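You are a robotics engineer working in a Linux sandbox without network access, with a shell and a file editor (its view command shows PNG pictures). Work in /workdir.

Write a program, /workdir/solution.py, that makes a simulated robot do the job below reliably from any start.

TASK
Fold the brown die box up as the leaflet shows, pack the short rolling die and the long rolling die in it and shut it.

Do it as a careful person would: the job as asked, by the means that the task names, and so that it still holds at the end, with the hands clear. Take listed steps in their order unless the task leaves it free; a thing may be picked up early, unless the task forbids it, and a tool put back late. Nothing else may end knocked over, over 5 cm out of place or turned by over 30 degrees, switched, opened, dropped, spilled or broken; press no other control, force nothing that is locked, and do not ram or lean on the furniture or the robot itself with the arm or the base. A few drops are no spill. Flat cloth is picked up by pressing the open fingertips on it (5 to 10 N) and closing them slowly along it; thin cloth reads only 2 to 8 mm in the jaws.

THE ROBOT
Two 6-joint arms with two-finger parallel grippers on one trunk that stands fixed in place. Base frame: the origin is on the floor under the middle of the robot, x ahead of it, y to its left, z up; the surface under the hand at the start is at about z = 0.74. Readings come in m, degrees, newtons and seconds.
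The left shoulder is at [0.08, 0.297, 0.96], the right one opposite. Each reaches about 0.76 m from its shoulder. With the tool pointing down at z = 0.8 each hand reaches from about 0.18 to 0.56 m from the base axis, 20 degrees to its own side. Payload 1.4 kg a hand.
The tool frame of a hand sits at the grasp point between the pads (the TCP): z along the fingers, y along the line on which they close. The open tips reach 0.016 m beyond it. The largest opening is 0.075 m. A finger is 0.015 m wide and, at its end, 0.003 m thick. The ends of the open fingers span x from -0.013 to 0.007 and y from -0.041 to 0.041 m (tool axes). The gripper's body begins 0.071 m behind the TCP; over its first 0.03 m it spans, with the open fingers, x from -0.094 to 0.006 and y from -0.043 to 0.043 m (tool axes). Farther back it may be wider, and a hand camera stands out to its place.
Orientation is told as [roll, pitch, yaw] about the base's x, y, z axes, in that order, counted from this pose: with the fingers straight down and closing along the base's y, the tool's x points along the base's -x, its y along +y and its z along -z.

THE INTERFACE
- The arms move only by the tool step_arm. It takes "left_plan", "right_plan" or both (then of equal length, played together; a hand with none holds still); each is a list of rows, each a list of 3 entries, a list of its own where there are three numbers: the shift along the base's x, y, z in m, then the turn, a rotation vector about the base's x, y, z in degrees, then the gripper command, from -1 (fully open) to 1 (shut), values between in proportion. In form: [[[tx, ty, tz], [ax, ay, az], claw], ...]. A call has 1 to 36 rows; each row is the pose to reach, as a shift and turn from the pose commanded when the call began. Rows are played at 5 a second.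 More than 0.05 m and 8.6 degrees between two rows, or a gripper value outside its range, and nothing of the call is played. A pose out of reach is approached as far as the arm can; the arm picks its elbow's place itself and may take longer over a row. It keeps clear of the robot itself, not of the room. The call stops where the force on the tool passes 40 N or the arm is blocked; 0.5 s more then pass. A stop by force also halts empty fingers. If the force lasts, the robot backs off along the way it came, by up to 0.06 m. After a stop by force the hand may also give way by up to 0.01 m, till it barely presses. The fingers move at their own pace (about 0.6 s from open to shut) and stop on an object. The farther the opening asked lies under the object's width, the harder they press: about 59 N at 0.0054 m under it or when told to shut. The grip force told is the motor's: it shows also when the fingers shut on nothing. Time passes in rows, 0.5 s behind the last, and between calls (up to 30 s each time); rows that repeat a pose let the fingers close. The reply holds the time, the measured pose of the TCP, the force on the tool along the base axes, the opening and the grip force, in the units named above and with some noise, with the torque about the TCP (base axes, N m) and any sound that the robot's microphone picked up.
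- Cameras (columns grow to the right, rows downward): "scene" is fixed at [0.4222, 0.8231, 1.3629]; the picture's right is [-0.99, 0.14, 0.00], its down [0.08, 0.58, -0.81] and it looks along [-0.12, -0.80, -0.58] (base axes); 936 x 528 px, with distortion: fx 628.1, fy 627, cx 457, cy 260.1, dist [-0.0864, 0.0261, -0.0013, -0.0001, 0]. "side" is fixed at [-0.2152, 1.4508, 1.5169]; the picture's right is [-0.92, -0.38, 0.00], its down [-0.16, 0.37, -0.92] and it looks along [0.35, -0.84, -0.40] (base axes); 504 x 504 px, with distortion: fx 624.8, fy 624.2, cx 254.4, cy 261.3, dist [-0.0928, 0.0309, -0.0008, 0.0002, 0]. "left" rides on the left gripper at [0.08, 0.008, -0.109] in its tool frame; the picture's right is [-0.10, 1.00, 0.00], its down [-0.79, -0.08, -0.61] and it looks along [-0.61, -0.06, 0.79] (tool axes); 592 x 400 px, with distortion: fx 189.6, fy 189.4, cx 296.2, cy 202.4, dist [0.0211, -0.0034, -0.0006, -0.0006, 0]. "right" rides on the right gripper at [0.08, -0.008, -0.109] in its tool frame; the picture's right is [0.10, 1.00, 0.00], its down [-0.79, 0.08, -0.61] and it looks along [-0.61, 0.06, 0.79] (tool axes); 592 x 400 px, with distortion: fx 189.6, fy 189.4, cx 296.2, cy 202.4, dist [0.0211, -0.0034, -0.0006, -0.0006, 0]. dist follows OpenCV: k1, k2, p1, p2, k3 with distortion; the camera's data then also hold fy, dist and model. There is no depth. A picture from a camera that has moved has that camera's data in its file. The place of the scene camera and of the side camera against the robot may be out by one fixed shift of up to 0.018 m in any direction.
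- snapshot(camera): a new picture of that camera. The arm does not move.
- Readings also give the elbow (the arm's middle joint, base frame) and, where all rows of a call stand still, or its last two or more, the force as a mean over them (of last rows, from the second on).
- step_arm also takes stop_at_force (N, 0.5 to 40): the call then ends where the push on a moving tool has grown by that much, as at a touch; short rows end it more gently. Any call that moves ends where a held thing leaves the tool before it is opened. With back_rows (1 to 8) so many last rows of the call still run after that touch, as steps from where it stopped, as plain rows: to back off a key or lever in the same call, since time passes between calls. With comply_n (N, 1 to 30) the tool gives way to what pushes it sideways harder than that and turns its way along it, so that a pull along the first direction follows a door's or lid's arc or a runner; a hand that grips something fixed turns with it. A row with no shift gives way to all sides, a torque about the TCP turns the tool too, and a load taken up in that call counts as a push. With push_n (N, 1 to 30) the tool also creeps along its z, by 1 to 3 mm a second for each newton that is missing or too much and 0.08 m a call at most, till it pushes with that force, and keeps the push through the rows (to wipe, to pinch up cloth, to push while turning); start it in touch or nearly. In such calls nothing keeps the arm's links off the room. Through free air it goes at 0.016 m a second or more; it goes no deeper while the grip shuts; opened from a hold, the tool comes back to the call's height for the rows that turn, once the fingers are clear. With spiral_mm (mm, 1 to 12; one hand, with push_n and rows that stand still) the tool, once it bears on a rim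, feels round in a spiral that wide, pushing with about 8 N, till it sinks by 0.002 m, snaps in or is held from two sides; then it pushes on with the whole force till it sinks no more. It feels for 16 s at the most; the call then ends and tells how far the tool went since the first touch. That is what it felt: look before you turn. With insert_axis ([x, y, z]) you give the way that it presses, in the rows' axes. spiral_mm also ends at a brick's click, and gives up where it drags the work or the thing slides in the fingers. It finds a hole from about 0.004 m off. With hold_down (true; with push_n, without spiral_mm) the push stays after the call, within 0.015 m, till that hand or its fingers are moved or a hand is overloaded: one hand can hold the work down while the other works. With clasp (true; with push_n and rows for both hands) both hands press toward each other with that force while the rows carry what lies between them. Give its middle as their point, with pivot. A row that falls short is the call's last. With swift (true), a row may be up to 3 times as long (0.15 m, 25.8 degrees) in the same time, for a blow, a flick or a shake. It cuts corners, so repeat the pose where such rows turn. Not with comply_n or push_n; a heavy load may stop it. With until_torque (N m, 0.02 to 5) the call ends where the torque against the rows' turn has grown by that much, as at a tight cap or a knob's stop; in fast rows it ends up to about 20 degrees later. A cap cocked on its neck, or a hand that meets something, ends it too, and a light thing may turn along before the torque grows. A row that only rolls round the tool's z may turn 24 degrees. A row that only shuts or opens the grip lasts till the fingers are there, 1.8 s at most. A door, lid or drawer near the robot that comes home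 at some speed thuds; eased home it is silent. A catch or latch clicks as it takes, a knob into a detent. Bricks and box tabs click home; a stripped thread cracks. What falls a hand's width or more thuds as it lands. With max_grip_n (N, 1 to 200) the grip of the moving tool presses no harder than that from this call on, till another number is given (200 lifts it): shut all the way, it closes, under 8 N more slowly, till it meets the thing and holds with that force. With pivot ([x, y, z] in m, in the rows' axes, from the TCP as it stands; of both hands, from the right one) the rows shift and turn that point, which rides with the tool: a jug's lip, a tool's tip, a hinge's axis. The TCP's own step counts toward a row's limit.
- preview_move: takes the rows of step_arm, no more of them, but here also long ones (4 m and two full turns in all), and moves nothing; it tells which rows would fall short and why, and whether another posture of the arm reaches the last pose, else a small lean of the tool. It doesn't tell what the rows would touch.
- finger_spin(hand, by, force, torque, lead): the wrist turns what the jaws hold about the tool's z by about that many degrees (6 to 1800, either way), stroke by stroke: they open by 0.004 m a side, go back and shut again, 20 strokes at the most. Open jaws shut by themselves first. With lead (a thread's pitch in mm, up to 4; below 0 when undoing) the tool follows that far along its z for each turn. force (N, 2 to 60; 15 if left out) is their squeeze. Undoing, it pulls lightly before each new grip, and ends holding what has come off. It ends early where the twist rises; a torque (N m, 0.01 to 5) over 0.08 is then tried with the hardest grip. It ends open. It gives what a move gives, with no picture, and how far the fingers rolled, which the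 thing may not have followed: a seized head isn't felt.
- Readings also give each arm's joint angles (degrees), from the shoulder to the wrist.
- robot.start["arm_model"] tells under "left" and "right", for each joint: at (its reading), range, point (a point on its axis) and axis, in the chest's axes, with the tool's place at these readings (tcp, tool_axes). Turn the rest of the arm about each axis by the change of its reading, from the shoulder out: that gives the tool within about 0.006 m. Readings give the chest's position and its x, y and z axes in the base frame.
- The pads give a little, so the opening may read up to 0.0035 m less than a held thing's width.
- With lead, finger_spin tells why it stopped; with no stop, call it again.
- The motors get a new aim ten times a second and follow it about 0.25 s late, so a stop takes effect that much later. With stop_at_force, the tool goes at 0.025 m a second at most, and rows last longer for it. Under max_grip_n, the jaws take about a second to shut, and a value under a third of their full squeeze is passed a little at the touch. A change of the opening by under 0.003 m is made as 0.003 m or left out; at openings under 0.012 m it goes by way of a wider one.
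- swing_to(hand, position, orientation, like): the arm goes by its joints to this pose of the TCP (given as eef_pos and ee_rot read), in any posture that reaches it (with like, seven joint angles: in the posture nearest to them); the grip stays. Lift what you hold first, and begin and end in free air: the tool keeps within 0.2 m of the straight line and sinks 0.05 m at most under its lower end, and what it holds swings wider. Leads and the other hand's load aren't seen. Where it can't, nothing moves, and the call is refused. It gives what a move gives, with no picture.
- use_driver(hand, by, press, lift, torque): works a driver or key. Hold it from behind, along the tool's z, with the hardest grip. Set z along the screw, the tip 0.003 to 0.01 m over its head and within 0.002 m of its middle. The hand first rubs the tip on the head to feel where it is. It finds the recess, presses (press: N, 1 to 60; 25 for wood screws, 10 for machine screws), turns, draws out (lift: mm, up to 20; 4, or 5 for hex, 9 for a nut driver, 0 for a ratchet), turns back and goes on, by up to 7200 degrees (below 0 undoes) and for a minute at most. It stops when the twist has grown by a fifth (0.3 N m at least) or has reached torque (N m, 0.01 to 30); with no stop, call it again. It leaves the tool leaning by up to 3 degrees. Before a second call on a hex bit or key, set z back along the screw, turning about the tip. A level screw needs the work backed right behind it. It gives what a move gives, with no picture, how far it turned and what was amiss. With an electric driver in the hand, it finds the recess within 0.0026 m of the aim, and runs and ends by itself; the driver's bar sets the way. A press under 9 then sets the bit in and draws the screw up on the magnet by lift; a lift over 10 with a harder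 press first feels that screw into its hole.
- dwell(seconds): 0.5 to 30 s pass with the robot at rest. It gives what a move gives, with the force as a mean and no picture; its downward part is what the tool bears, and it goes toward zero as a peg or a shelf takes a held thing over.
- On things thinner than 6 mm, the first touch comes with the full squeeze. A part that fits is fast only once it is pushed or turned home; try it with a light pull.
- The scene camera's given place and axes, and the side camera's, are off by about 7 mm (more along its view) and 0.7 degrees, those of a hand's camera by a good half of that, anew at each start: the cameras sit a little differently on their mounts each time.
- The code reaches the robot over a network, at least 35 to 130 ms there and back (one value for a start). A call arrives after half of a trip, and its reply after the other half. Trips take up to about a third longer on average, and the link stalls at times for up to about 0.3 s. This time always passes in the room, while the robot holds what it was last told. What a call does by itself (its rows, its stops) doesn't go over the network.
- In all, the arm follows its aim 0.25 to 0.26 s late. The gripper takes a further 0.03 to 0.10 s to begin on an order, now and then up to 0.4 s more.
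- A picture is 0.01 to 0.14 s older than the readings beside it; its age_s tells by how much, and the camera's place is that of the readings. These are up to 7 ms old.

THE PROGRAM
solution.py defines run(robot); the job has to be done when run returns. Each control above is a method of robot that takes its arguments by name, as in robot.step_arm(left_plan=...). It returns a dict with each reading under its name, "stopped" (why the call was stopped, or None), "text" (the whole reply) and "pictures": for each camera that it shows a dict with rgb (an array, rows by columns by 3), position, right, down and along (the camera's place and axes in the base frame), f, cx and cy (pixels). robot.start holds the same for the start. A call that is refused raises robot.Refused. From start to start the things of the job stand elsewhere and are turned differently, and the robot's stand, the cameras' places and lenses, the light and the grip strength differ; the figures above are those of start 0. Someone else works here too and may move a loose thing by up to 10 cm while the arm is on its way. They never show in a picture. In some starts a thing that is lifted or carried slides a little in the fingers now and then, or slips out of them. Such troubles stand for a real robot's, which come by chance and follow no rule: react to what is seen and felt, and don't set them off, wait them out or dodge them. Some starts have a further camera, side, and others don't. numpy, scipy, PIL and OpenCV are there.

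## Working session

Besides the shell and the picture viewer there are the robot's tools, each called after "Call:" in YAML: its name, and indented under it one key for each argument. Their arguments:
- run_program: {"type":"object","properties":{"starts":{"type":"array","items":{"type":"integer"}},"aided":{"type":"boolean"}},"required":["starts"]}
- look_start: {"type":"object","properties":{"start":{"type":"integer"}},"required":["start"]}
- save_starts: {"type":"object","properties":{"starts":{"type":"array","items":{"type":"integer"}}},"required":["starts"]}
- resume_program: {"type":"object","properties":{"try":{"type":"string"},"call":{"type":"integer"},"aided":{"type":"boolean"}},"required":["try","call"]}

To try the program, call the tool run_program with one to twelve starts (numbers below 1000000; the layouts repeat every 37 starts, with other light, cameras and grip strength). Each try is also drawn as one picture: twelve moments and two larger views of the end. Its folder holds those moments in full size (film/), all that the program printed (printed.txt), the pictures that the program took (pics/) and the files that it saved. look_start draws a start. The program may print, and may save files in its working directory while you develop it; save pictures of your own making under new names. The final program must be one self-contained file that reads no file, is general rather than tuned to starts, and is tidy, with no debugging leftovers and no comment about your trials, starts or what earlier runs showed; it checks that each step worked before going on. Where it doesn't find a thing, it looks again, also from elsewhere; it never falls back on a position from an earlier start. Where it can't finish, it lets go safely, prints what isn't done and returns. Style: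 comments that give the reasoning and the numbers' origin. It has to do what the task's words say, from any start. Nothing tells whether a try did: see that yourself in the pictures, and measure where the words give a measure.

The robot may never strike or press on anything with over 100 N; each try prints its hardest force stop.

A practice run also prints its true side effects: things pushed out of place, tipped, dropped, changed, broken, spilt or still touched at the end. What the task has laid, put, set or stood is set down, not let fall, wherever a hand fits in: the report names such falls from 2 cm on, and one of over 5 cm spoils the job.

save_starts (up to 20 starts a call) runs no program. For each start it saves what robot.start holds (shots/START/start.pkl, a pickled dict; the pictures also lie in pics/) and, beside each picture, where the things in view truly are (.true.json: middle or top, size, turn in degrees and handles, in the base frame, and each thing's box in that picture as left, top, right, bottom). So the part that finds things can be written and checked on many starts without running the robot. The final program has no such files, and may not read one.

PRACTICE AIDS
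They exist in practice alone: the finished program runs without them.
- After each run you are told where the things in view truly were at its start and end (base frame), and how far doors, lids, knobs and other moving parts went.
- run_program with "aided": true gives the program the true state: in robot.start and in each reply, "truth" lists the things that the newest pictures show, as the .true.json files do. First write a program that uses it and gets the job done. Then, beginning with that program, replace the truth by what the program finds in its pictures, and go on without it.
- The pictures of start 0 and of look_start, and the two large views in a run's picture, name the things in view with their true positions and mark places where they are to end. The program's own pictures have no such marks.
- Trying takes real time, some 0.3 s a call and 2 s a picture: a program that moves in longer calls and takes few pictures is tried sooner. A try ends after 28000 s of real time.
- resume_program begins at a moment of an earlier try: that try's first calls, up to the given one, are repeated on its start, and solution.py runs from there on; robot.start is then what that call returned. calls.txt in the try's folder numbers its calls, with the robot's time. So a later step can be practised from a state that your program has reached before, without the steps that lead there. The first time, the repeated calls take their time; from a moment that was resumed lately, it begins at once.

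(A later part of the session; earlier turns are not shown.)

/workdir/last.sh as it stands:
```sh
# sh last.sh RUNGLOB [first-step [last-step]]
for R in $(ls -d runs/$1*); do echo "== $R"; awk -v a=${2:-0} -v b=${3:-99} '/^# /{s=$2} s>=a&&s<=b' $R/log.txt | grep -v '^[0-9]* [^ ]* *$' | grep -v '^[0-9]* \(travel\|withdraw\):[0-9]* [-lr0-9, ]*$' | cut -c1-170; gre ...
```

```bash
cd /workdir && cat src/20_shapes.py src/50_bench.py
```

```text
# -------------------------------------------------------------------- shapes

# The blank, measured flat: u runs from the middle of the base toward the lid,
# v to the left of that. The card is 3 mm thick and folds about its mid-plane.
CARD = 3.0
HALF_U, HALF_V = 56.5, 76.5     # the base, from its middle to its creases
WALL = 53.2                     # height of the walls, and half the length of a side
Panel = namedtuple("Panel", "parent crease way outlines")


def both_halves(*points):
    return list(points) + [(u, -v) for u, v in points]


def panels():
    """Each panel: what it hangs on, a point of its crease, the way it points when flat, convex outlines."""
    tabs = [[(u, s * v) for u in (-160, -168.5) for v in (26.5, 57.5)] for s in (1, -1)]
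    wing = (114.5, 72), (118.6, 86.8), (130, 98.3), (145, 108.7), (163, 117.8), (186, 117.8), (204, 72)
    ear = (53.2, 79.5), (111.7, 79.5), (111.7, 118.4), (92, 127.7), (53.2, 127.8)
    table = {
        "base": Panel(None, None, None, [both_halves((-HALF_U, HALF_V), (HALF_U, HALF_V))]),
        "front": Panel("base", (-HALF_U, 0), (-1, 0), [both_halves((-HALF_U, 78), (-109.7, 78))]),
        "top": Panel("front", (-109.7, 0), (-1, 0), [both_halves((-109.7, 74.5), (-116.5, 74.5))]),
        "inner": Panel("top", (-116.5, 0), (-1, 0), [both_halves((-116.5, 74.5), (-165.6, 70.8))] + tabs),
        "back": Panel("base", (HALF_U, 0), (1, 0), [both_halves((HALF_U, 76), (109.7, 76))]),
        "lid": Panel("back", (109.7, 0), (1, 0), [both_halves((109.7, 72), (212.5, 72))]),
        "flap": Panel("lid", (212.5, 0), (1, 0), [both_halves((212.5, 68.5), (256, 56.8))])}
    for name, s in SIDE.items():
        table[name + " side"] = Panel("base", (0, s * HALF_V), (0, s),
                                      [[(u, s * v) for u in (-WALL, WALL) for v in (HALF_V, HALF_V + WALL)]])
        table[name + " wing"] = Panel("lid", (0, s * 72), (0, s), [[(u, s * v) for u, v in wing]])
        for end, e in ("front", -1), ("back", 1):
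            table["%s %s ear" % (name, end)] = Panel(name + " side", (e * WALL, 0), (e, 0),
                                                     [[(e * u, s * v) for u, v in ear]])
    return table


PANELS = panels()
SIDES = "left side", "right side"


class Thing:
    """Something that stands on the table; `state` holds x, y, yaw and whatever else shapes it."""

    def __init__(self, **state):
        self.state = state

    @property
    def frame(self):
        return Frame(self.state["x"], self.state["y"], self.state["yaw"])

    def but(self, changes):
        other = copy.copy(self)
        other.state = {**self.state, **changes}
        return other

    def at(self, frame):
        return self.but({"x": frame.p[0], "y": frame.p[1], "yaw": frame.yaw})


class Box(Thing):
    """The blank in any state of folding: its state also holds each crease's angle (0: flat)."""

    def __init__(self, x, y, yaw):
        super().__init__(x=x, y=y, yaw=yaw, **{name: 0.0 for name in PANELS if name != "base"})

    def poses(self):
        """For each panel the turn and shift that take its flat (u, v, 0) into the room."""
        frame = self.frame
        poses = {"base": (frame.R, frame.world((0, 0, CARD / 2)))}
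        for name, panel in list(PANELS.items())[1:]:
            R, t = poses[panel.parent]
            du, dv = panel.way
            folded = R @ (rot("x", dv * self.state[name]) if dv else rot("y", -du * self.state[name]))
            poses[name] = folded, t + (R - folded) @ vec(*panel.crease, 0)
        return poses

    SLABS = [(name, np.array([(u, v, w) for u, v in outline for w in (-CARD / 2, CARD / 2)]))
             for name, panel in PANELS.items() for outline in panel.outlines]

    def solids(self):
        poses = self.poses()
        return [corners @ poses[name][0].T + poses[name][1] for name, corners in self.SLABS]

    def grip(self, name, point, way, camera, gap=0.0):
        """An aim with a finger on either face of a panel. The point (u, v, w) and the way that the fingers point
        are those of the flat blank; `camera` is 1 for the hand's camera to the left of that way, else -1."""
        R, t = self.poses()[name]
        z, x = rot("z", way)[:, 0], camera * rot("z", way)[:, 1]
        return Pose(t, R).aim(point, np.array([x, np.cross(z, x), z]).T, gap)


class Die(Thing):
    WIDTH, HEIGHT = 28.0, 16.0

    def __init__(self, x, y, yaw, length):
        super().__init__(x=x, y=y, yaw=yaw, length=length)

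    def solids(self):
        return [self.frame.world([(u * self.state["length"] / 2, v * self.WIDTH / 2, w)
                                  for u in (-1, 1) for v in (-1, 1) for w in (0, self.HEIGHT)])]
# ------------------------------------------------------- looking and holding

# Where both hands reach all round the box: its lid points to the left, its front wall to the right hand.
BENCH = Frame(390, 0, 90)
ASTRAY = 25     # so far the box may be from where it was thought to be without a new approach


def spoke(side, angle):
    """The way that a panel points if it lay flat toward this side and is raised by the angle."""
    return vec(0, side * cos(angle), sin(angle))


class Handling(Robot):
    """Keeps track of the box, and holds and carries it."""

    def __init__(self, link):
        super().__init__(link)
        self.box = None
        self.holder = None      # the arm that keeps the box in place
        self.load = None        # the arm that carries a die, and the aim at which it took it

    @property
    def bench(self):
        """The box's frame, turned by quarter turns so that x points ahead and y to the left."""
        frame = self.box.frame
        return frame.sub(0, 0, -90 * round(frame.yaw / 90))

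    def angle(self, crease):
        return self.box.state[crease]

    def note(self, changes):
        self.box = self.box.but(changes)

    def look(self, *arms, bent=()):
        """Bring the box's place and the creases in `bent` up to date; gives how far the place was off.
        If it is not clear from where the hands are, the free ones go where they see all of it."""
        off = self.locate(arms, bent, loose=self.holder is None)
        if off is None:
            places = [(arm, arm.aim) for arm in self.arms if arm is not self.holder]
            self.travel(*[(arm, arm.lookout._replace(gap=aim.gap)) for arm, aim in places], height=self.overhead())
            off = self.locate([arm for arm, _ in places], bent, loose=True)
            expect(off is not None, "the box is not seen clearly")
            if off < ASTRAY:
                self.travel(*places, height=self.overhead())
        return off

    def locate(self, arms, bent, loose):
        """One look; gives None if it is unclear. Creases that hang on each other are given together, as a tuple."""
        pictures = [self.eyes.take(arm) for arm in (*arms, None)]
        groups, before = [(group,) if isinstance(group, str) else group for group in bent], self.box.frame
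        free = {"x": 6, "y": 6, "yaw": 2, **{name: 10 for group in groups for name in group}}

        def score(box):
            return sum(picture.score(box) for picture in pictures)

        def refine(box, reaches=(12, 8, 5, 3, 2, 2)):
            own = [copy.copy(picture) for picture in pictures]
            return fit(own, box, {**{name: 1.5 for name in box.state}, **free}, (1.5, 0.25), reaches), own

        # Fitting edges only finds what is within some 10 mm. Anything further off has to show in the areas,
        # by more cells than blur and shade account for. The guess that then explains the most edges wins.
        guesses = [self.box]
        for reach, turns in [(130, np.arange(-45, 46, 5)), (25, np.arange(-4, 5, 2))] * loose:
            trial = search(pictures, guesses[-1], guesses[-1].state["yaw"] + turns, reach)
            guesses += [trial] * (score(trial) > 1.06 * score(guesses[-1]))
        for group in groups:
            trial = max((guesses[-1].but(dict(zip(group, angles)))
                         for angles in itertools.product(range(0, 111, 10), repeat=len(group))), key=score)
            guesses += [trial] * (score(trial) > score(guesses[-1]) + 60)
        result, corrected = max([refine(self.box, (5, 3, 2, 2)), *map(refine, guesses)],
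                                key=lambda pair: pair[0].points - 2 * pair[0].strays)
        if result.points < 80 or result.strays > 0.4 * result.points:
            return None
        self.note({name: result.thing.state[name] for name in free})
        for picture, true in zip(pictures[:-1], corrected):
            picture.arm.nudge = displacement((picture.p, picture.C), (true.p, true.C))[:3]
            picture.arm.renew()
        return apart(self.box.frame, before) + 2 * abs(wrap(self.box.state["yaw"] - before.yaw))

    def approach(self, goals, height=90, bent=()):
        """Bring hands near the box and look; if it is no longer where it was, follow it.
        goals: a function that gives (arm, aim) pairs for the box as it then stands."""
        for _ in range(3):
            moves = goals()
            self.travel(*moves, height=height)
            if self.look(*[arm for arm, _ in moves], bent=bent) < ASTRAY:
                return
        raise Trouble("the box does not stay in its place")

    def overhead(self):
        """A height at which the fingertips pass over the box, or over the dies if it is flat."""
        return max(90, np.vstack(self.box.solids())[:, 2].max() - TABLE + 40)

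    def withdraw(self, *arms):
        away = [(arm, arm.rest) for arm in arms if apart(arm.aim, arm.rest) > 20]
        if away:
            self.travel(*away, height=self.overhead() if self.box else 200)

    def pressing(self, x, y, R, force=20):
        """Shut fingertips on the card. 20 N give it 7 N of friction on the table; much more would bend a leaning
        wrist so far that the robot takes the arm for blocked."""
        return self.bench.aim((x, y, CARD), R, force=(0, 0, -force))

    def press(self, arm, aim):
        self.move((arm, up(aim, max(10, arm.aim.p[2] - aim.p[2])), up(aim, 10), up(aim, 0), aim), step=12)
        self.holder = arm

    def release(self):
        """The hand that holds the box lets go and rises clear of the walls."""
        arm, self.holder = self.holder, None
        if arm is not None and arm.gap < 1:
            self.move((arm, up(arm.aim, 0), up(arm.aim, 8), drawn(arm.aim, 100)), step=15)
        elif arm is not None:
            loose = up(arm.aim, 0)._replace(gap=30)
            self.move((arm, up(arm.aim, 0), loose, loose, up(drawn(loose, 50), 10)), step=10)

    def clamp(self, arm, *aims, thick=CARD, step=12):
        """Go through the aims and shut the fingers on card at the last. The pads give about 1 mm."""
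        shut = aims[-1]._replace(gap=0)
        self.move((arm, *aims, shut, shut), step=step)
        self.check_grip(arm, thick)

    @staticmethod
    def check_grip(arm, thick=CARD):
        expect(thick - 2.2 < arm.gap < thick + 2, "the %s hand holds %.1f mm, not %.0f" % (arm.name, arm.gap, thick))

    def clamp_side(self, arm):
        """Take the side that ends up far from the robot, leaning the tool the way that the arm reaches."""
        def at(depth):
            return self.box.grip("right side", (10 * arm.side, -HALF_V - WALL + depth, 0),
                                 90 + 25 * arm.side, -arm.side, 40)

        self.approach(lambda: [(arm, up(at(26), 72))], bent=SIDES)
        self.clamp(arm, up(at(26), 45), at(26))
        self.holder = arm

    def clamp_front(self):
        """The right hand takes the locked front wall, which is stiff enough to steer the whole box by."""
        def at(depth):
            return self.box.grip("front", (-HALF_U - WALL + depth, 5, 3.4), -18, 1, 35)

        if self.holder is not self.right:
            self.approach(lambda: [(self.right, at(-35))], height=self.overhead())
            self.clamp(self.right, at(-20), at(32), thick=9.8, step=10)
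            self.move((self.right, self.right.aim._replace(force=vec(0, 0, -6))))
            self.release()
            self.holder = self.right
            self.withdraw(self.left)

    def carry(self, goal):
        """The hand that has the box clamped takes it there, just off the table."""
        arm, start, gap = self.holder, self.box.frame, self.holder.gap
        self.move((arm, *[up(start.ride(arm.aim, frame), 2) for frame in start.toward(goal, 12)],
                   start.ride(arm.aim, goal)), step=12)
        self.box = self.box.at(goal)
        expect(abs(arm.gap - gap) < 1.2, "the box has slipped from the fingers")

    def lay(self, arm, aim):
        """Set down the die in this hand. A hard grip springs wide open, so it is eased first."""
        loose = aim._replace(gap=Die.WIDTH + 5)
        self.move((arm, up(aim, 6), aim), step=8)
        self.move((arm, aim), max_grip_n=6)
        self.move((arm, loose, loose, up(loose, 20), up(loose, 70)), step=8)
        self.move((arm, arm.aim), max_grip_n=200)
        self.load = None

    def back_off(self):
        """Let go of everything and bring the hands to rest, from wherever a failed step has left them."""
        def free(arm):
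            if self.load and self.load[0] is arm and abs(arm.gap - Die.WIDTH) < 5:
                self.travel((arm, up(self.load[1], 30)), height=self.overhead())
                self.lay(*self.load)
            elif arm is self.holder:
                self.release()
            else:
                loose = up(arm.aim, 0)._replace(gap=min(arm.gap + 20, OPEN) if arm.gap > 1 else 0)
                self.move((arm, loose, loose, drawn(loose, 50)), step=12)

        def rise(arm):
            self.move((arm, arm.raised(arm.aim, self.overhead() if self.box else 200)))

        def rest(arm):
            if arm.lost:
                self.regain(arm)
            self.withdraw(arm)

        for arm in sorted(self.arms, key=lambda arm: arm is self.holder):
            for part in free, rise, rest:
                try:
                    part(arm)
                except Trouble as trouble:
                    print("While backing off:", trouble)
        self.holder = self.load = None
```

```bash
cd /workdir && cat src/60_prepare.py src/80_job.py
```

```text
# ------------------------------------------------------------ making ready

# Views of the flat blank for each hand: from its middle ahead and to the hand's own side, height, roll, pitch, yaw.
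# They turn every joint well each way; the second lot lies near the poses in which the hands will fold.
FIRST_VIEWS = (-20, 40, 150, -15, -10, 20), (0, 0, 120, 0, -30, -75), (20, 20, 130, 15, 0, -25)
SECOND_VIEWS = (0, 90, 110, -30, 0, 0), (-40, 20, 110, 10, -15, -100), (-80, -30, 130, 0, -35, -45), (20, 40, 100, 25, 0, 0)
# Where the box stands for each fold of the left hand: in its reach, clear of the other arm and of the trunk.
STANDS = {"ears": Frame(403, 0, 104), "back": Frame(390, 0, 95), "flap": Frame(390, 0, 100),
          "left wing": Frame(455, 0, 102), "right wing": Frame(410, 10, 138)}


class Preparing(Handling):
    """Finds the things, calibrates, clears the bench and lays the blank straight."""

    def __init__(self, link):
        super().__init__(link)
        self.dies = []          # the short one first
        self.free = None        # the cells in which the table is known to be bare
        self.place = None       # where the blank is to lie while its sides are folded

    def find_blank(self):
        """Gives the pictures that it took."""
        self.withdraw(*self.arms)
        pictures = [self.eyes.take(arm) for arm in (*self.arms, None)]
        self.box = search(pictures, Box(420, 50, 0), np.arange(0, 360, 6), 300)
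        expect(max(picture.score(self.box) / (picture.stencil(self.box).sum() + 1) for picture in pictures) > 0.45,
               "the blank is not seen")
        return pictures

    def survey(self, views):
        """Calibrate on the blank where it lies; gives the pictures, with their cameras' corrected poses."""
        eyes, known = self.eyes, len(self.eyes.sightings)
        pictures = self.find_blank()
        blank, middle, first = self.box, self.box.frame.world((40, 0, 0)), pictures[-1]
        eyes.places.append(vec(*(blank.state[name] for name in ("x", "y", "yaw"))))
        for arm in self.arms:
            k = arm.side
            for ahead, aside, height, roll, pitch, yaw in views:
                # Not so far that the hand could meet what stands behind the blank, and nearer if out of reach.
                wanted, near = vec(min(middle[0] + ahead, 440), k * max(k * middle[1] + aside, -60), height), vec(330, 200 * k, height)
                aims = [ROOM.aim(wanted + t * (near - wanted), rpy(k * roll, pitch, k * yaw), OPEN) for t in np.linspace(0, 1, 11)]
                aim = next((aim for aim in aims if arm.suits(aim, 8)), None)
                if aim is not None:
                    self.travel((arm, aim))
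                    pictures.append(eyes.take(arm))
            self.withdraw(arm)
        pictures.append(eyes.take())
        before, after = (search([picture], blank, blank.state["yaw"] + np.arange(-30, 31, 2), 130).frame
                         for picture in (first, pictures[-1]))
        expect(apart(before, after) < 7 and abs(before.yaw - after.yaw) < 3, "the blank has been moved")
        seen = [picture.arm for picture in pictures[3:] if eyes.sight(picture, blank)]
        if min(map(seen.count, self.arms)) < 2:
            del eyes.sightings[known:]
            raise Trouble("the hands' cameras do not see the blank clearly")
        self.box = eyes.calibrate()
        for picture in pictures:
            picture.place(eyes.pose(picture.arm, picture.q))
        return pictures

    def take_stock(self):
        """Find the blank, the dies and the bare table, and choose where to work."""
        pictures = self.survey(FIRST_VIEWS)
        for more in self.sweep():
            pictures += more
            found = [die for picture in pictures for die in picture.dies() if self.within_bounds(die)]
            groups = sorted(([other for other in found if apart(other.frame, die.frame) < 25] for die in found), key=len)
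            groups = groups[-1:] + [group for group in groups if apart(group[0].frame, groups[-1][0].frame) > 55][-1:]
            if len(groups) == 2 and len(groups[1]) > 1:
                break
        expect(len(groups) == 2, "two dies are not seen")
        self.dies = sorted((sorted(group, key=lambda die: die.state["length"])[len(group) // 2] for group in groups),
                           key=lambda die: die.state["length"])
        # The leaflet shows boxes too, so only green counts as bare, and what the blank and the dies cover.
        bare = np.max([picture.spread_out(picture.table) > 0.5 for picture in pictures], axis=0).astype(np.uint8)
        bare |= cv2.dilate(cells(solid for thing in (self.box, *self.dies) for solid in thing.solids()), disc(20))
        self.free = cv2.morphologyEx(bare, cv2.MORPH_CLOSE, disc(15))
        self.place = self.choose_place()

    @staticmethod
    def within_bounds(die):
        return 150 < die.state["x"] < 750 and abs(die.state["y"]) < 580

    def sweep(self):
        """Yields more and more pictures of the table, from other places each time."""
        yield []
        for x, y, yaw in (360, 150, -30), (380, 400, 20), (280, 250, 80):
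            for arm in self.arms:
                self.travel((arm, ROOM.aim((x, y * arm.side, 200), rpy(0, -10, yaw * arm.side), OPEN)), height=200)
                picture = self.eyes.take(arm)
                self.withdraw(arm)
                yield [picture]

    def choose_place(self):
        """The lid points ahead or at the robot, so that each side lies under one hand. The blank keeps off what
        stands on the table, and may hang over the near edge as long as its middle is borne."""
        def cost(place):
            blank = self.box.at(place)
            standing = cv2.dilate(cells(blank.solids()), disc(25)) & (GRID[..., 0] > 480)
            borne = cells([place.world([(u, v, 0) for u in (-HALF_U, HALF_U) for v in (-150, 150)])])
            return (((standing | borne) > self.free).sum() + apart(place, Frame(395, 40, 0))
                    + 10 * max(0, abs(wrap(place.yaw - self.box.state["yaw"])) - 90))

        return min((Frame(x, y, yaw) for x in (380, 395, 410) for y in (40, 60, 80) for yaw in (0, 180)), key=cost)

    @staticmethod
    def over(frame, lean):
        """The aim to take or leave a die. The tool leans only about the line on which the fingers close."""
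        return frame.aim((0, 0, 6), rpy(0, -lean), OPEN)

    @staticmethod
    def reaches(arm, aim):
        return arm.suits(aim) and arm.suits(up(aim, 70))

    def grasp(self, arm, frame):
        """The most upright aim that takes a die across its width, and its lean; None if there is none in reach."""
        out = heading(frame.p - arm.base)
        turns = sorted((frame, frame.sub(0, 0, 180)), key=lambda turned: abs(wrap(turned.yaw - out)))
        return next(((self.over(turned, lean), lean) for lean in (0, 10, -10, 20, -20, 30, -30, 40) for turned in turns
                     if self.reaches(arm, self.over(turned, lean))), None)

    def follow(self, die, arm):
        """Find the die again, by this hand's camera if it can; gives how far it is from where it was."""
        def looks():
            yield [self.eyes.take(arm)]
            self.withdraw(arm)
            yield [self.eyes.take(camera) for camera in (*self.arms, None)]
            yield from self.sweep()

        for pictures in looks():
            found = [seen for picture in pictures for seen in picture.dies() if self.within_bounds(seen)
                     and all(other is die or apart(seen.frame, other.frame) > 25 for other in self.dies)]
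            if found:
                seen, before = min(found, key=lambda seen: apart(seen.frame, die.frame)), die.frame
                die.state = die.at(seen.frame).state
                return apart(seen.frame, before) + abs(wrap(2 * (seen.state["yaw"] - before.yaw))) / 2
        raise Trouble("a die is not seen")

    def contains(self, die):
        return self.angle("front") > 80 and (abs(self.box.frame.local(die.frame.p)[:2]) < (HALF_U, HALF_V)).all()

    def pick(self, die):
        """Look at the die from close by, take it and lift it; gives the arm and the tool's lean."""
        def plan():
            """Where no grasp is in reach, the aim is a fingertip on the die's top, to draw it nearer."""
            arm = self.left if die.state["y"] > 0 else self.right
            touch = ROOM.aim((*die.frame.p[:2], Die.HEIGHT), rpy(0, -40, heading(die.frame.p - arm.base)), OPEN)
            return arm, *(self.grasp(arm, die.frame) or (touch, None))

        def hover(height):
            goal = arm.raised(up(aim, height), 0)
            self.travel((arm, goal), height=self.overhead() if apart(arm.aim, goal) > 100 else height)

        for _ in range(6):
            arm, aim, lean = plan()
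            self.withdraw(self.other(arm))
            hover(60)
            off = self.follow(die, arm)
            expect(not self.contains(die), "the die has got into the box")
            if off > 20 or plan()[0] is not arm:
                continue
            arm, aim, lean = plan()
            hover(40)
            if lean is not None:
                self.clamp(arm, aim, thick=Die.WIDTH + 0.5)
                self.load = arm, arm.aim
                self.move((arm, up(arm.aim, 30)), step=10)
                self.check_grip(arm, Die.WIDTH + 0.5)
                return arm, lean
            # A fingertip grips steel better than the table does.
            way, touch = rot("z", heading(arm.base - aim.p))[:, 0], aim._replace(gap=0)
            pull = touch._replace(p=touch.p + 80 * way, force=4 * way - vec(0, 0, 8))
            self.move((arm, up(touch, 30), touch, touch._replace(force=vec(0, 0, -8)), pull._replace(p=touch.p), pull,
                       up(pull, 0), up(pull, 50)), step=8)
            die.state = die.at(Frame(*pull.p[:2], die.state["yaw"])).state
        raise Trouble("a die cannot be taken")

    def clear_away(self, index):
        """Move a die aside if the blank or a hand will sweep over it."""
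        die, other = self.dies[index], self.dies[1 - index]
        frames = self.box.frame.toward(self.place, 8) + self.place.toward(BENCH, 10) + list(STANDS.values())
        # The hands come down to the table ahead of the front wall and behind the flap.
        hands = BENCH.world([(u, v, 0) for u in (-270, 360) for v in (-100, 90)])
        clearance = distance_from(cells([hands] + [solid for frame in frames for solid in self.box.at(frame).solids()]))
        room = distance_from(self.free == 0)
        if clearance(die.frame.p) > 55:
            return
        arm, lean = self.pick(die)

        def merit(spot):
            # A die's corners lie 42 mm from its middle, and the gripper's body juts out 94 mm ahead of it.
            margin = min(clearance(spot.p) - 60, room(spot.p) - 60, room(spot.p + vec(70, 0, 0)) - 50,
                         apart(spot, other.frame) - 110, 10)
            return margin - 0.03 * apart(spot, Frame(340, 420 * arm.side, 0))

        spots = sorted((Frame(x, y * arm.side, 0) for x in range(260, 561, 20) for y in range(100, 521, 20)), key=merit)
        spot = next(spot for spot in spots[::-1] if all(self.reaches(arm, self.over(spot, a)) for a in (0, lean)))
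        aim = self.over(spot, lean)._replace(gap=0)
        self.travel((arm, up(aim, 25)), height=35)
        self.check_grip(arm, Die.WIDTH + 0.5)
        self.lay(arm, aim)
        die.state = die.at(spot).state

    def straighten(self):
        """Drag the blank to its place with a fingertip of each hand, and calibrate there."""
        for _ in range(4):
            self.withdraw(*self.arms)
            self.look(*self.arms)
            start, swing = self.box.frame, wrap(self.place.yaw - self.box.state["yaw"])
            if apart(start, self.place) < 25 and abs(swing) < 12:
                self.survey(SECOND_VIEWS)
                return
            # The arms' give takes up about 8 degrees of the turn.
            goal, rows = self.place.sub(0, 0, np.clip(swing, -8, 8)), {}
            for arm in self.arms:
                # Half way through the turn the fingertips are abreast. Card slides on the table at 0.45 of the push.
                spot = rot("z", -start.yaw - swing / 2) @ vec(0, 90 * arm.side, CARD)
                points = np.array([frame.world(spot) for frame in start.toward(goal, 12)])
                rows[arm] = [arm.raised(Aim(p, rpy(-10 * arm.side), 0, None), 0)._replace(
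                    force=8 * (0.45 * way / np.linalg.norm(way) - vec(0, 0, 1)))
                    for p, way in zip(points, np.gradient(points, axis=0))]
            self.travel(*[(arm, arm.raised(up(aims[0], 40), 0)) for arm, aims in rows.items()])
            down = vec(0, 0, -8)
            self.move(*[(arm, up(aims[0], 0), aims[0]._replace(force=down), *aims, aims[-1]._replace(force=down),
                         up(aims[-1], 0), up(aims[-1], 40)) for arm, aims in rows.items()], step=8)
            self.box = self.box.at(self.place)
        raise Trouble("the blank does not follow the fingertips")
# --------------------------------------------------------- packing, shutting

class Job(Folding):

    def pack(self, index):
        """Lay a die in the box, along the front wall: the short one at the back, the long one at the front,
        with room for the fingers beside them and for the wings and the flap to come in."""
        die, (u, v) = self.dies[index], ((22, 25), (-19, -12))[index]
        if self.contains(die):
            return
        if self.holder is not None:
            self.carry(BENCH)
            self.release()
        arm, lean = self.pick(die)

        def at(height):
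            # The die weighs about 2.5 N.
            return self.bench.aim((-v, u, height), rpy(0, -lean), force=(0, 0, 2.5 * (height > 10)))

        self.approach(lambda: [(arm, at(90))], height=self.overhead() if arm.aim.p[1] > -100 else 90)
        self.check_grip(arm, Die.WIDTH + 0.5)
        self.move((arm, at(70), at(16)), step=8)
        self.lay(arm, at(CARD + 6))
        laid = die.at(self.box.frame.sub(u, v, 90))
        self.travel((arm, self.bench.aim((40, 0, 100), rpy(), OPEN)), height=75)
        picture = self.eyes.take(arm)
        steel = 1 - picture.spread_out(picture.card, CARD + Die.HEIGHT)[cells(laid.solids()) > 0].mean()
        expect(steel > 0.4, "the die is not seen in the box")
        die.state = laid.state

    def shut(self):
        """The left hand brings the lid down; the right one first backs the box, then tucks the flap in."""
        pusher, helper = self.left, self.right
        self.withdraw(pusher)
        self.approach(lambda: [(helper, self.bench.aim((0, -90, 110), rpy(20), OPEN))], bent=[("back", "lid"), "flap"])
        bench = self.bench

        def hinge(back):
            return vec(0, HALF_U, CARD / 2) + WALL * spoke(1, back)

        def on_lid(back, lid, push=0.0, off=0.0, ahead=0.0):
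            """Shut fingertips on the lid's outside, 62 mm from its hinge."""
            angle = back + lid
            return bench.aim(hinge(back) + 62 * spoke(1, angle) + (3.5 + off) * spoke(1, angle - 90),
                             rpy(-np.interp(angle, [35, 90, 145, 180], [62, 55, 52, 42])),
                             force=push * spoke(1, angle + 90) + ahead * spoke(1, angle))

        def lid_to(lid, most, ahead):
            return pusher, on_lid(89.5, lid, ahead=ahead), bench.R @ spoke(1, 180 + lid), 2, most

        def on_flap(flap, off=0.0, down=0.0):
            """Shut fingertips against the flap's tip, with the lid at 55 degrees."""
            point = hinge(90) + 102.8 * spoke(1, 145) + 44 * spoke(1, 145 + flap) - vec(0, 5 + off, 10)
            return bench.aim(point, rpy(np.interp(flap, [70, 110], [0, 15])), force=(0, 0, -down))

        def backing(off=0.0, push=0.0):
            return bench.aim((0, -HALF_U - 4.5 - off, 44), rpy(35), force=(0, push, 0))

        back, lid, flap = self.angle("back"), self.angle("lid"), self.angle("flap")
        near = on_lid(back, lid, off=12)
        self.travel((helper, backing(15)), height=90)
        self.travel((pusher, near._replace(p=near.p + bench.R @ vec(0, 70, 0))), height=120)
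        self.move((pusher, near), (helper, backing()), step=10)
        self.move((pusher, on_lid(back, lid), on_lid(back + 8, lid + 5, 2), on_lid(72, lid + 12, 2.3)), step=6)
        self.move((pusher, on_lid(82, lid + 15, 2.4), on_lid(88, 35, 2.6, 1)), (helper, backing(0, 1)), step=6)
        self.move((pusher, on_lid(89, 45, 2.6, 1)), step=6)
        # At 55 degrees the wings are inside the sides and the flap's tip is still above the front wall.
        expect(self.strive(lid_to(55, 8, 1))[0] < 5, "a wing catches on the box's side")
        self.wait(3)
        before = on_flap(flap, 15)
        self.move((helper, backing(10), backing()._replace(p=before.p + bench.R @ vec(0, -10, -15)), before, on_flap(flap)), step=10)
        for angle in 75, 90, 102, 112:
            self.strive(lid_to(55, 12, 3), (helper, on_flap(angle, down=np.interp(angle, [75, 100], [2, 0])), bench.R[:, 1], 2, 9))
        for angle in 62, 68, 73:
            short = self.strive(lid_to(angle, 20, 3))[0]
        expect(short < 5, "the flap catches on the front wall")
        loose = up(helper.aim, 0)
        self.move((helper, *[loose._replace(p=loose.p + bench.R @ step) for step in (vec(0, -15, 3), vec(0, -70, 30))]),
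                  (pusher, on_lid(90, 74, 4, ahead=1)), step=8)
        for angle in 82, 90:
            self.strive(lid_to(angle, 14, 0))
        self.wait(12)
        self.move((pusher, on_lid(90, 90), on_lid(90, 90, off=90)), step=8)
        self.wait(8)
        self.note({"back": 89, "lid": 90, "flap": 89})
        self.look(helper, pusher, bent=[("back", "lid"), "flap"])
        expect(self.angle("back") + self.angle("lid") > 172, "the lid does not stay shut")

    def steps(self):
        return [("find the blank and the dies", self.take_stock),
                ("move the short die aside", partial(self.clear_away, 0)),
                ("move the long die aside", partial(self.clear_away, 1)),
                ("lay the blank straight", self.straighten),
                ("fold up the first side", partial(self.fold_side, self.left)),
                ("fold up the second side", partial(self.fold_side, self.right)),
                ("fold in the front ears", partial(self.fold_ears, self.right)),
                ("crease the inner wall", self.curl_front),
                ("raise and lock the front wall", self.raise_front),
                ("fold in the back ears", partial(self.fold_ears, self.left)),
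                ("raise the back wall", self.raise_back),
                ("fold the left wing", partial(self.fold_wing, "left")),
                ("fold the right wing", partial(self.fold_wing, "right")),
                ("fold the flap", self.fold_flap),
                ("stand the lid up", self.raise_back),
                ("pack the short die", partial(self.pack, 0)),
                ("pack the long die", partial(self.pack, 1)),
                ("shut the lid", self.shut),
                ("clear the hands", partial(self.withdraw, *self.arms))]

    def work(self, steps):
        """Each step gets four tries; gives the steps that are left undone."""
        for i, (what, step) in enumerate(steps):
            for _ in range(4):
                try:
                    step()
                    if any(arm.lost for arm in self.arms):
                        self.back_off()
                    break
                except Trouble as trouble:
                    print("Could not %s: %s." % (what, trouble))
                    self.back_off()
            else:
                return [what for what, _ in steps[i:]]
        return []


def run(robot):
    job = Job(robot)
    undone = job.work(job.steps())
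    print("Not done: " + ", ".join(undone) + "." if undone else "The box is folded, packed and shut.")
```

```bash
cd /workdir && sh last.sh 051_start14 7 8 | cut -c1-220; sh last.sh 051_start24 7 7 | cut -c1-220
```

```text
== runs/051_start14
# 7 crease the inner wall t=321
   look 476/34 x+3 y-5
148 press:1 l1,-7,11 @=388,1,1,90,0
150 fold_up:32 l2,-7,11 r-4,-6,1 
151 fold_up:34 r-4,0,3 T=18 I=42
152 fold_up:36 I=45
153 fold_up:37 l1,-7,11 T=7 I=22
   look 313/17 x+3 y-5 T+19 I-22
157 fold_up:42 r-3,6,5 T=18 I=42
158 fold_up:43 l3,-6,11 r-3,22,18 T=20 I=121
160 fold_up:46 l2,-8,12 T=10 I=72
   look 473/52* x+3 y-5 T+67 I-72
# 8 raise and lock the front wall t=381
   look 357/20 x+4 T+66 I-72
   look 364/28 x+3 y-3 T+66 I-72
172 press:1 l-3,-4,5 
173 clamp:3 r-2,-4,-3 g2.1 T=8 I=70
!! Could not raise and lock the front wall: the right hand does not reach [387. -76. 814.].
# 8 raise and lock the front wall t=414
   look 360/16 x+4 T+63 I-70
   look 367/23 x+3 y-3 T+63 I-70
187 press:1 l-2,-3,4 
188 clamp:3 r-3,-2,-4 g2.1 I=66
!! Could not raise and lock the front wall: the right hand does not reach [386. -76. 816.].
# 8 raise and lock the front wall t=443
   look 366/14 x+3 y-3 T+60 I-66
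   look 364/26 y-4 T+60 I-66
202 press:1 l-2,-3,4 
203 clamp:3 r-3,-2,-4 g2.1 I=63
204 raise_front:23 r-1,-5,2 g2.1 F=59 I=44 the right forearm leant on something, up to 14 N
205 raise_front:25  the right forearm leant on something, up to 10 N
206 raise_front:26 F=31 I=59 the left forearm leant on something, up to 10 N
207 raise_front:28 g71.4 Lf=91 Rf=91 F=90
208 raise_front:45 r0,1,9 g36.4 Ls=83 Rs=83 T=19 I=111
209 raise_front:48 r0,4,23 g9.8 Ls=87 Rs=87 T=50 I=124
210 raise_front:50 T=56
211 raise_front:51 r0,0,13 T=48 I=122
212 raise_front:56 r-1,-1,-7 T=43
213 raise_front:57 r0,5,-6 g10.5 T=52
214 raise_front:58 g8.8 T=59 I=120
215 raise_front:59 T=53
216 raise_front:56 r-1,-1,-10 T=48
217 raise_front:57 r0,3,-9 g8.4 T=57 I=122
218 raise_front:58 r-1,2,15 g8.4 T=60 I=119
219 raise_front:59 r-1,-1,4 T=53
220 raise_front:56 r-2,-2,-9 T=50
221 raise_front:57 r-1,3,-9 g8.4 T=58 I=122
222 raise_front:58 r-2,2,15 g8.8 T=60 I=119
223 raise_front:59 r-2,-1,4 T=54
224 raise_front:60 Ls=82 Rs=83 Lf=87 Rf=88 F=52 T=34 I=73
!! Could not raise and lock the front wall: the tabs have not clicked home.
# 8 raise and lock the front wall t=538
   look 373/6* x+3 T-17 I+23 Ls+6 Rs+6
   look 356/26 y-4 T-17 I+23 l[0,-2,2]
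238 press:1 l-2,-3,4 
239 raise_front:28 Lf=92 Rf=92 F=90
240 raise_front:28 g71.1 Lf=94 Rf=94
241 raise_front:45 r-4,-3,-13 g32.9 Ls=88 Rs=88 Lf=90 Rf=90 F=88 T=39 I=111
242 raise_front:48 r-4,9,-5 g20.6 F=90 T=47 I=118 row 9 (right hand): the held thing left the tool
243 raise_front:48 l-1,-5,5 r-2,6,-5 g8.4 T=57 I=122 @=389,5,0,91,0
245 raise_front:51 g13.3 T=54 I=120
246 raise_front:56 r0,1,-9 T=50
247 raise_front:57 r1,7,-9 g8.8 T=57 I=122
248 raise_front:58 r2,6,6 g9.5 T=62 I=118
249 raise_front:59 T=56 I=116
250 raise_front:56 r0,2,-9 T=50 I=118
251 raise_front:57 r1,6,-8 g8.8 T=57 I=122
252 raise_front:58 r2,6,6 g9.5 T=61 I=118
253 raise_front:59 T=57
254 raise_front:56 r1,2,-8 T=50
255 raise_front:57 r2,6,-8 g8.4 T=57 I=122
256 raise_front:58 r1,5,17 g8.4 T=60 I=119
257 raise_front:59 T=55
258 raise_front:60 Ls=82 Rs=83 Lf=87 Rf=87 F=52 T=35 I=73
!! STOP the tabs have not clicked home
== runs/051_start24
# 7 crease the inner wall t=307
   look 466/35* y-4 T+5 l[2,0,-3]
141 press:1 l2,-7,11 @=392,-5,1,89,0
143 fold_up:32 l2,-7,11 r-4,-3,0 
144 fold_up:34 r-4,2,3 T=25 I=35
145 fold_up:36 I=38
146 fold_up:37 l1,-8,11 T=10 I=17
   look 307/30 y-3 T+14 I-17 r[0,0,4]
150 fold_up:42 r-4,7,6 T=26 I=35
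151 fold_up:43 l2,-6,10 r-2,15,25 T=83 I=43
153 fold_up:46 l1,-8,11 T=47 I=22
   look 484/24* y-3 T+16 I-22 r[-1,0,3] l[1,0,-3]
```

```bash
cd /workdir && sh last.sh 051_start11 7 8 | cut -c1-160; sh last.sh 051_start32 7 8 | cut -c1-160; sh last.sh 051_start24 8 8 | cut -c1-160 | head -24; for s in 8 17 25 26 28 29 35; do sh last.sh 051_start$s 7 7 | grep -E "fold_up:(34|43)" | tr '\n' ' '; echo; done
```

```text
== runs/051_start11
# 7 crease the inner wall t=376
   look 327/21 y-5 l[1,0,-2]
164 press:1 l-1,-6,10 
165 fold_up:31 Ls=78
166 fold_up:32 l0,-6,10 
167 fold_up:34 T=36 I=16
169 fold_up:37 l-1,-6,10 T=18 I=4
   look 237/7 y-3 r[0,0,3]
173 fold_up:42 r-4,8,7 T=45 I=14
174 fold_up:43 l0,-6,9 r-4,17,24 T=112 I=12
176 fold_up:46 l-1,-7,11 T=66 I=4
   look 391/9*  r[1,-1,3]
# 8 raise and lock the front wall t=437
   look 284/11*  r[0,0,3]
   look 324/26 x+3
188 press:1 l-2,-3,5 
189 clamp:3 g2.2 T=63
190 raise_front:23 r0,-5,3 g2.2 F=56 T=52 I=2 B=2 the right forearm leant on something, up to 14 N
191 raise_front:25  the left forearm leant on something, up to 11 N
192 raise_front:26 F=29 T=66 the left forearm leant on something, up to 10 N
193 raise_front:28 g70.9 Lf=96 Rf=93 F=86 T=56
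194 raise_front:45 r0,-1,-7 Ls=90 Rs=90 Lf=92 F=90 T=98 I=49
195 raise_front:48 r0,3,5 g8.6 Ls=88 Rs=88 Lf=90 Rf=90 T=70 I=110
198 raise_front:56 r-3,-1,-4 
199 raise_front:57 g9.4 T=74 I=106
200 raise_front:58 r1,5,3 g9.4 T=87 I=94 heard: click, click
202 raise_front:60 I=92 B=0
== runs/051_start32
# 7 crease the inner wall t=359
   look 437/21 y-4 Lf-6 Rf-5 r[-1,1,3]
162 press:1 l1,-6,10 @=391,0,1,90,0
164 fold_up:32 l1,-6,10 
165 fold_up:34 T=32 I=22
167 fold_up:37 l-1,-7,10 T=14 I=9
   look 276/10 T+7 I-9 Lf-6 Rf-5 r[0,1,3]
171 fold_up:42 r-6,7,7 T=38 I=21
172 fold_up:43 l1,-6,9 r-4,17,22 T=107 I=19
174 fold_up:46 l-1,-5,9 T=63 I=10
   look 419/10* T+6 I-10 Lf-6 Rf-5 r[0,-1,3]
# 8 raise and lock the front wall t=420
   look 352/7* T+9 I-10 Lf-6 Rf-5 r[0,1,3]
   look 352/26* T+9 I-10 Lf-6 Rf-5
185 hold_tray:7 l-4,0,-4 
187 clamp:3 g2.0 
188 raise_front:23 r-2,-4,5 g2.3 F=54 T=50 I=7 B=3 @=393,3,3,90,2 the right forearm leant on something, up to 17 N
189 raise_front:25  the right forearm leant on something, up to 15 N
190 raise_front:26 F=28 T=63 I=9 B=1 @=393,3,0,89,0 the left forearm leant on something, up to 14 N
191 raise_front:28 Lf=98 Rf=94 F=86 T=59
192 raise_front:45 r0,2,-11 Ls=90 Rs=90 Lf=92 Rf=92 F=90 T=98 I=52
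193 raise_front:48 r1,5,1 g8.6 Ls=88 Rs=88 Lf=90 Rf=90 T=72 I=108
195 raise_front:51 T=80 I=99 heard: click, click
== runs/051_start24
# 8 raise and lock the front wall t=368
   look 401/29 T+17 I-22 r[0,1,3]
   look 356/38* T+17 I-22
164 hold_tray:7 l-5,2,-5 
165 press:1 l-1,-3,6 
166 clamp:3 g2.2 T=44
167 raise_front:23 r-2,-4,0 g2.2 F=59 T=35 I=14 the right forearm leant on something, up to 10 N
168 raise_front:25  the right forearm leant on something, up to 9 N
169 raise_front:26 F=31 T=44 I=20 the left forearm leant on something, up to 7 N
170 raise_front:28 g70.8 Lf=95 Rf=94 F=90 T=41
171 raise_front:45 Ls=86 Rs=86 Lf=89 Rf=89 F=88 T=60 I=87 row 23 (right hand): the held thing left the tool
172 raise_front:45 l1,-5,6 r0,-1,-10 Ls=88 Rs=88 T=71 I=80
173 raise_front:48 r0,11,-3 g21.6 T=75 I=91 row 12 (right hand): the held thing left the tool
174 raise_front:48 l5,-13,15 r0,10,-3 g14.8 F=90 T=70 I=106 @=391,0,0,89,0 row 2 (right hand): the held thing left the tool
175 raise_front:48 l3,-7,5 r1,6,-3 g8.4 T=68 I=112
176 raise_front:50 @=391,-2,0,89,0
177 raise_front:51 g13.2 T=70 I=106
178 raise_front:56 r0,0,-7 Lf=91 Rf=91 I=102
179 raise_front:57 r0,6,-6 g8.7 I=110
180 raise_front:58 r-2,5,19 g8.7 
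181 raise_front:59 r-6,-1,-1 
182 raise_front:56 r-3,0,-10 T=67 I=105
183 raise_front:57 r-2,5,-8 g8.7 T=69 I=111
162 fold_up:34 T=35 I=19 169 fold_up:43 l1,-7,10 r-5,19,21 T=110 
183 fold_up:34 T=39 I=16 190 fold_up:43 l6,-3,13 r-6,18,22 T=115 I=12 
168 fold_up:34 r0,0,4 T=41 I=16 175 fold_up:43 l3,-5,10 r-5,16,22 T=112 
154 fold_up:34 T=38 I=15 161 fold_up:43 l3,-5,11 r-6,15,22 T=110 I=12 
163 fold_up:34 T=39 I=16 170 fold_up:43 l5,-5,12 r-7,18,20 T=113 
163 fold_up:34 T=38 I=16 170 fold_up:43 l6,-4,13 r-4,18,23 T=112 
143 fold_up:34 r-1,-1,4 T=39 I=16 150 fold_up:43 l1,-5,12 r-6,17,23 T=112 I=12 
```

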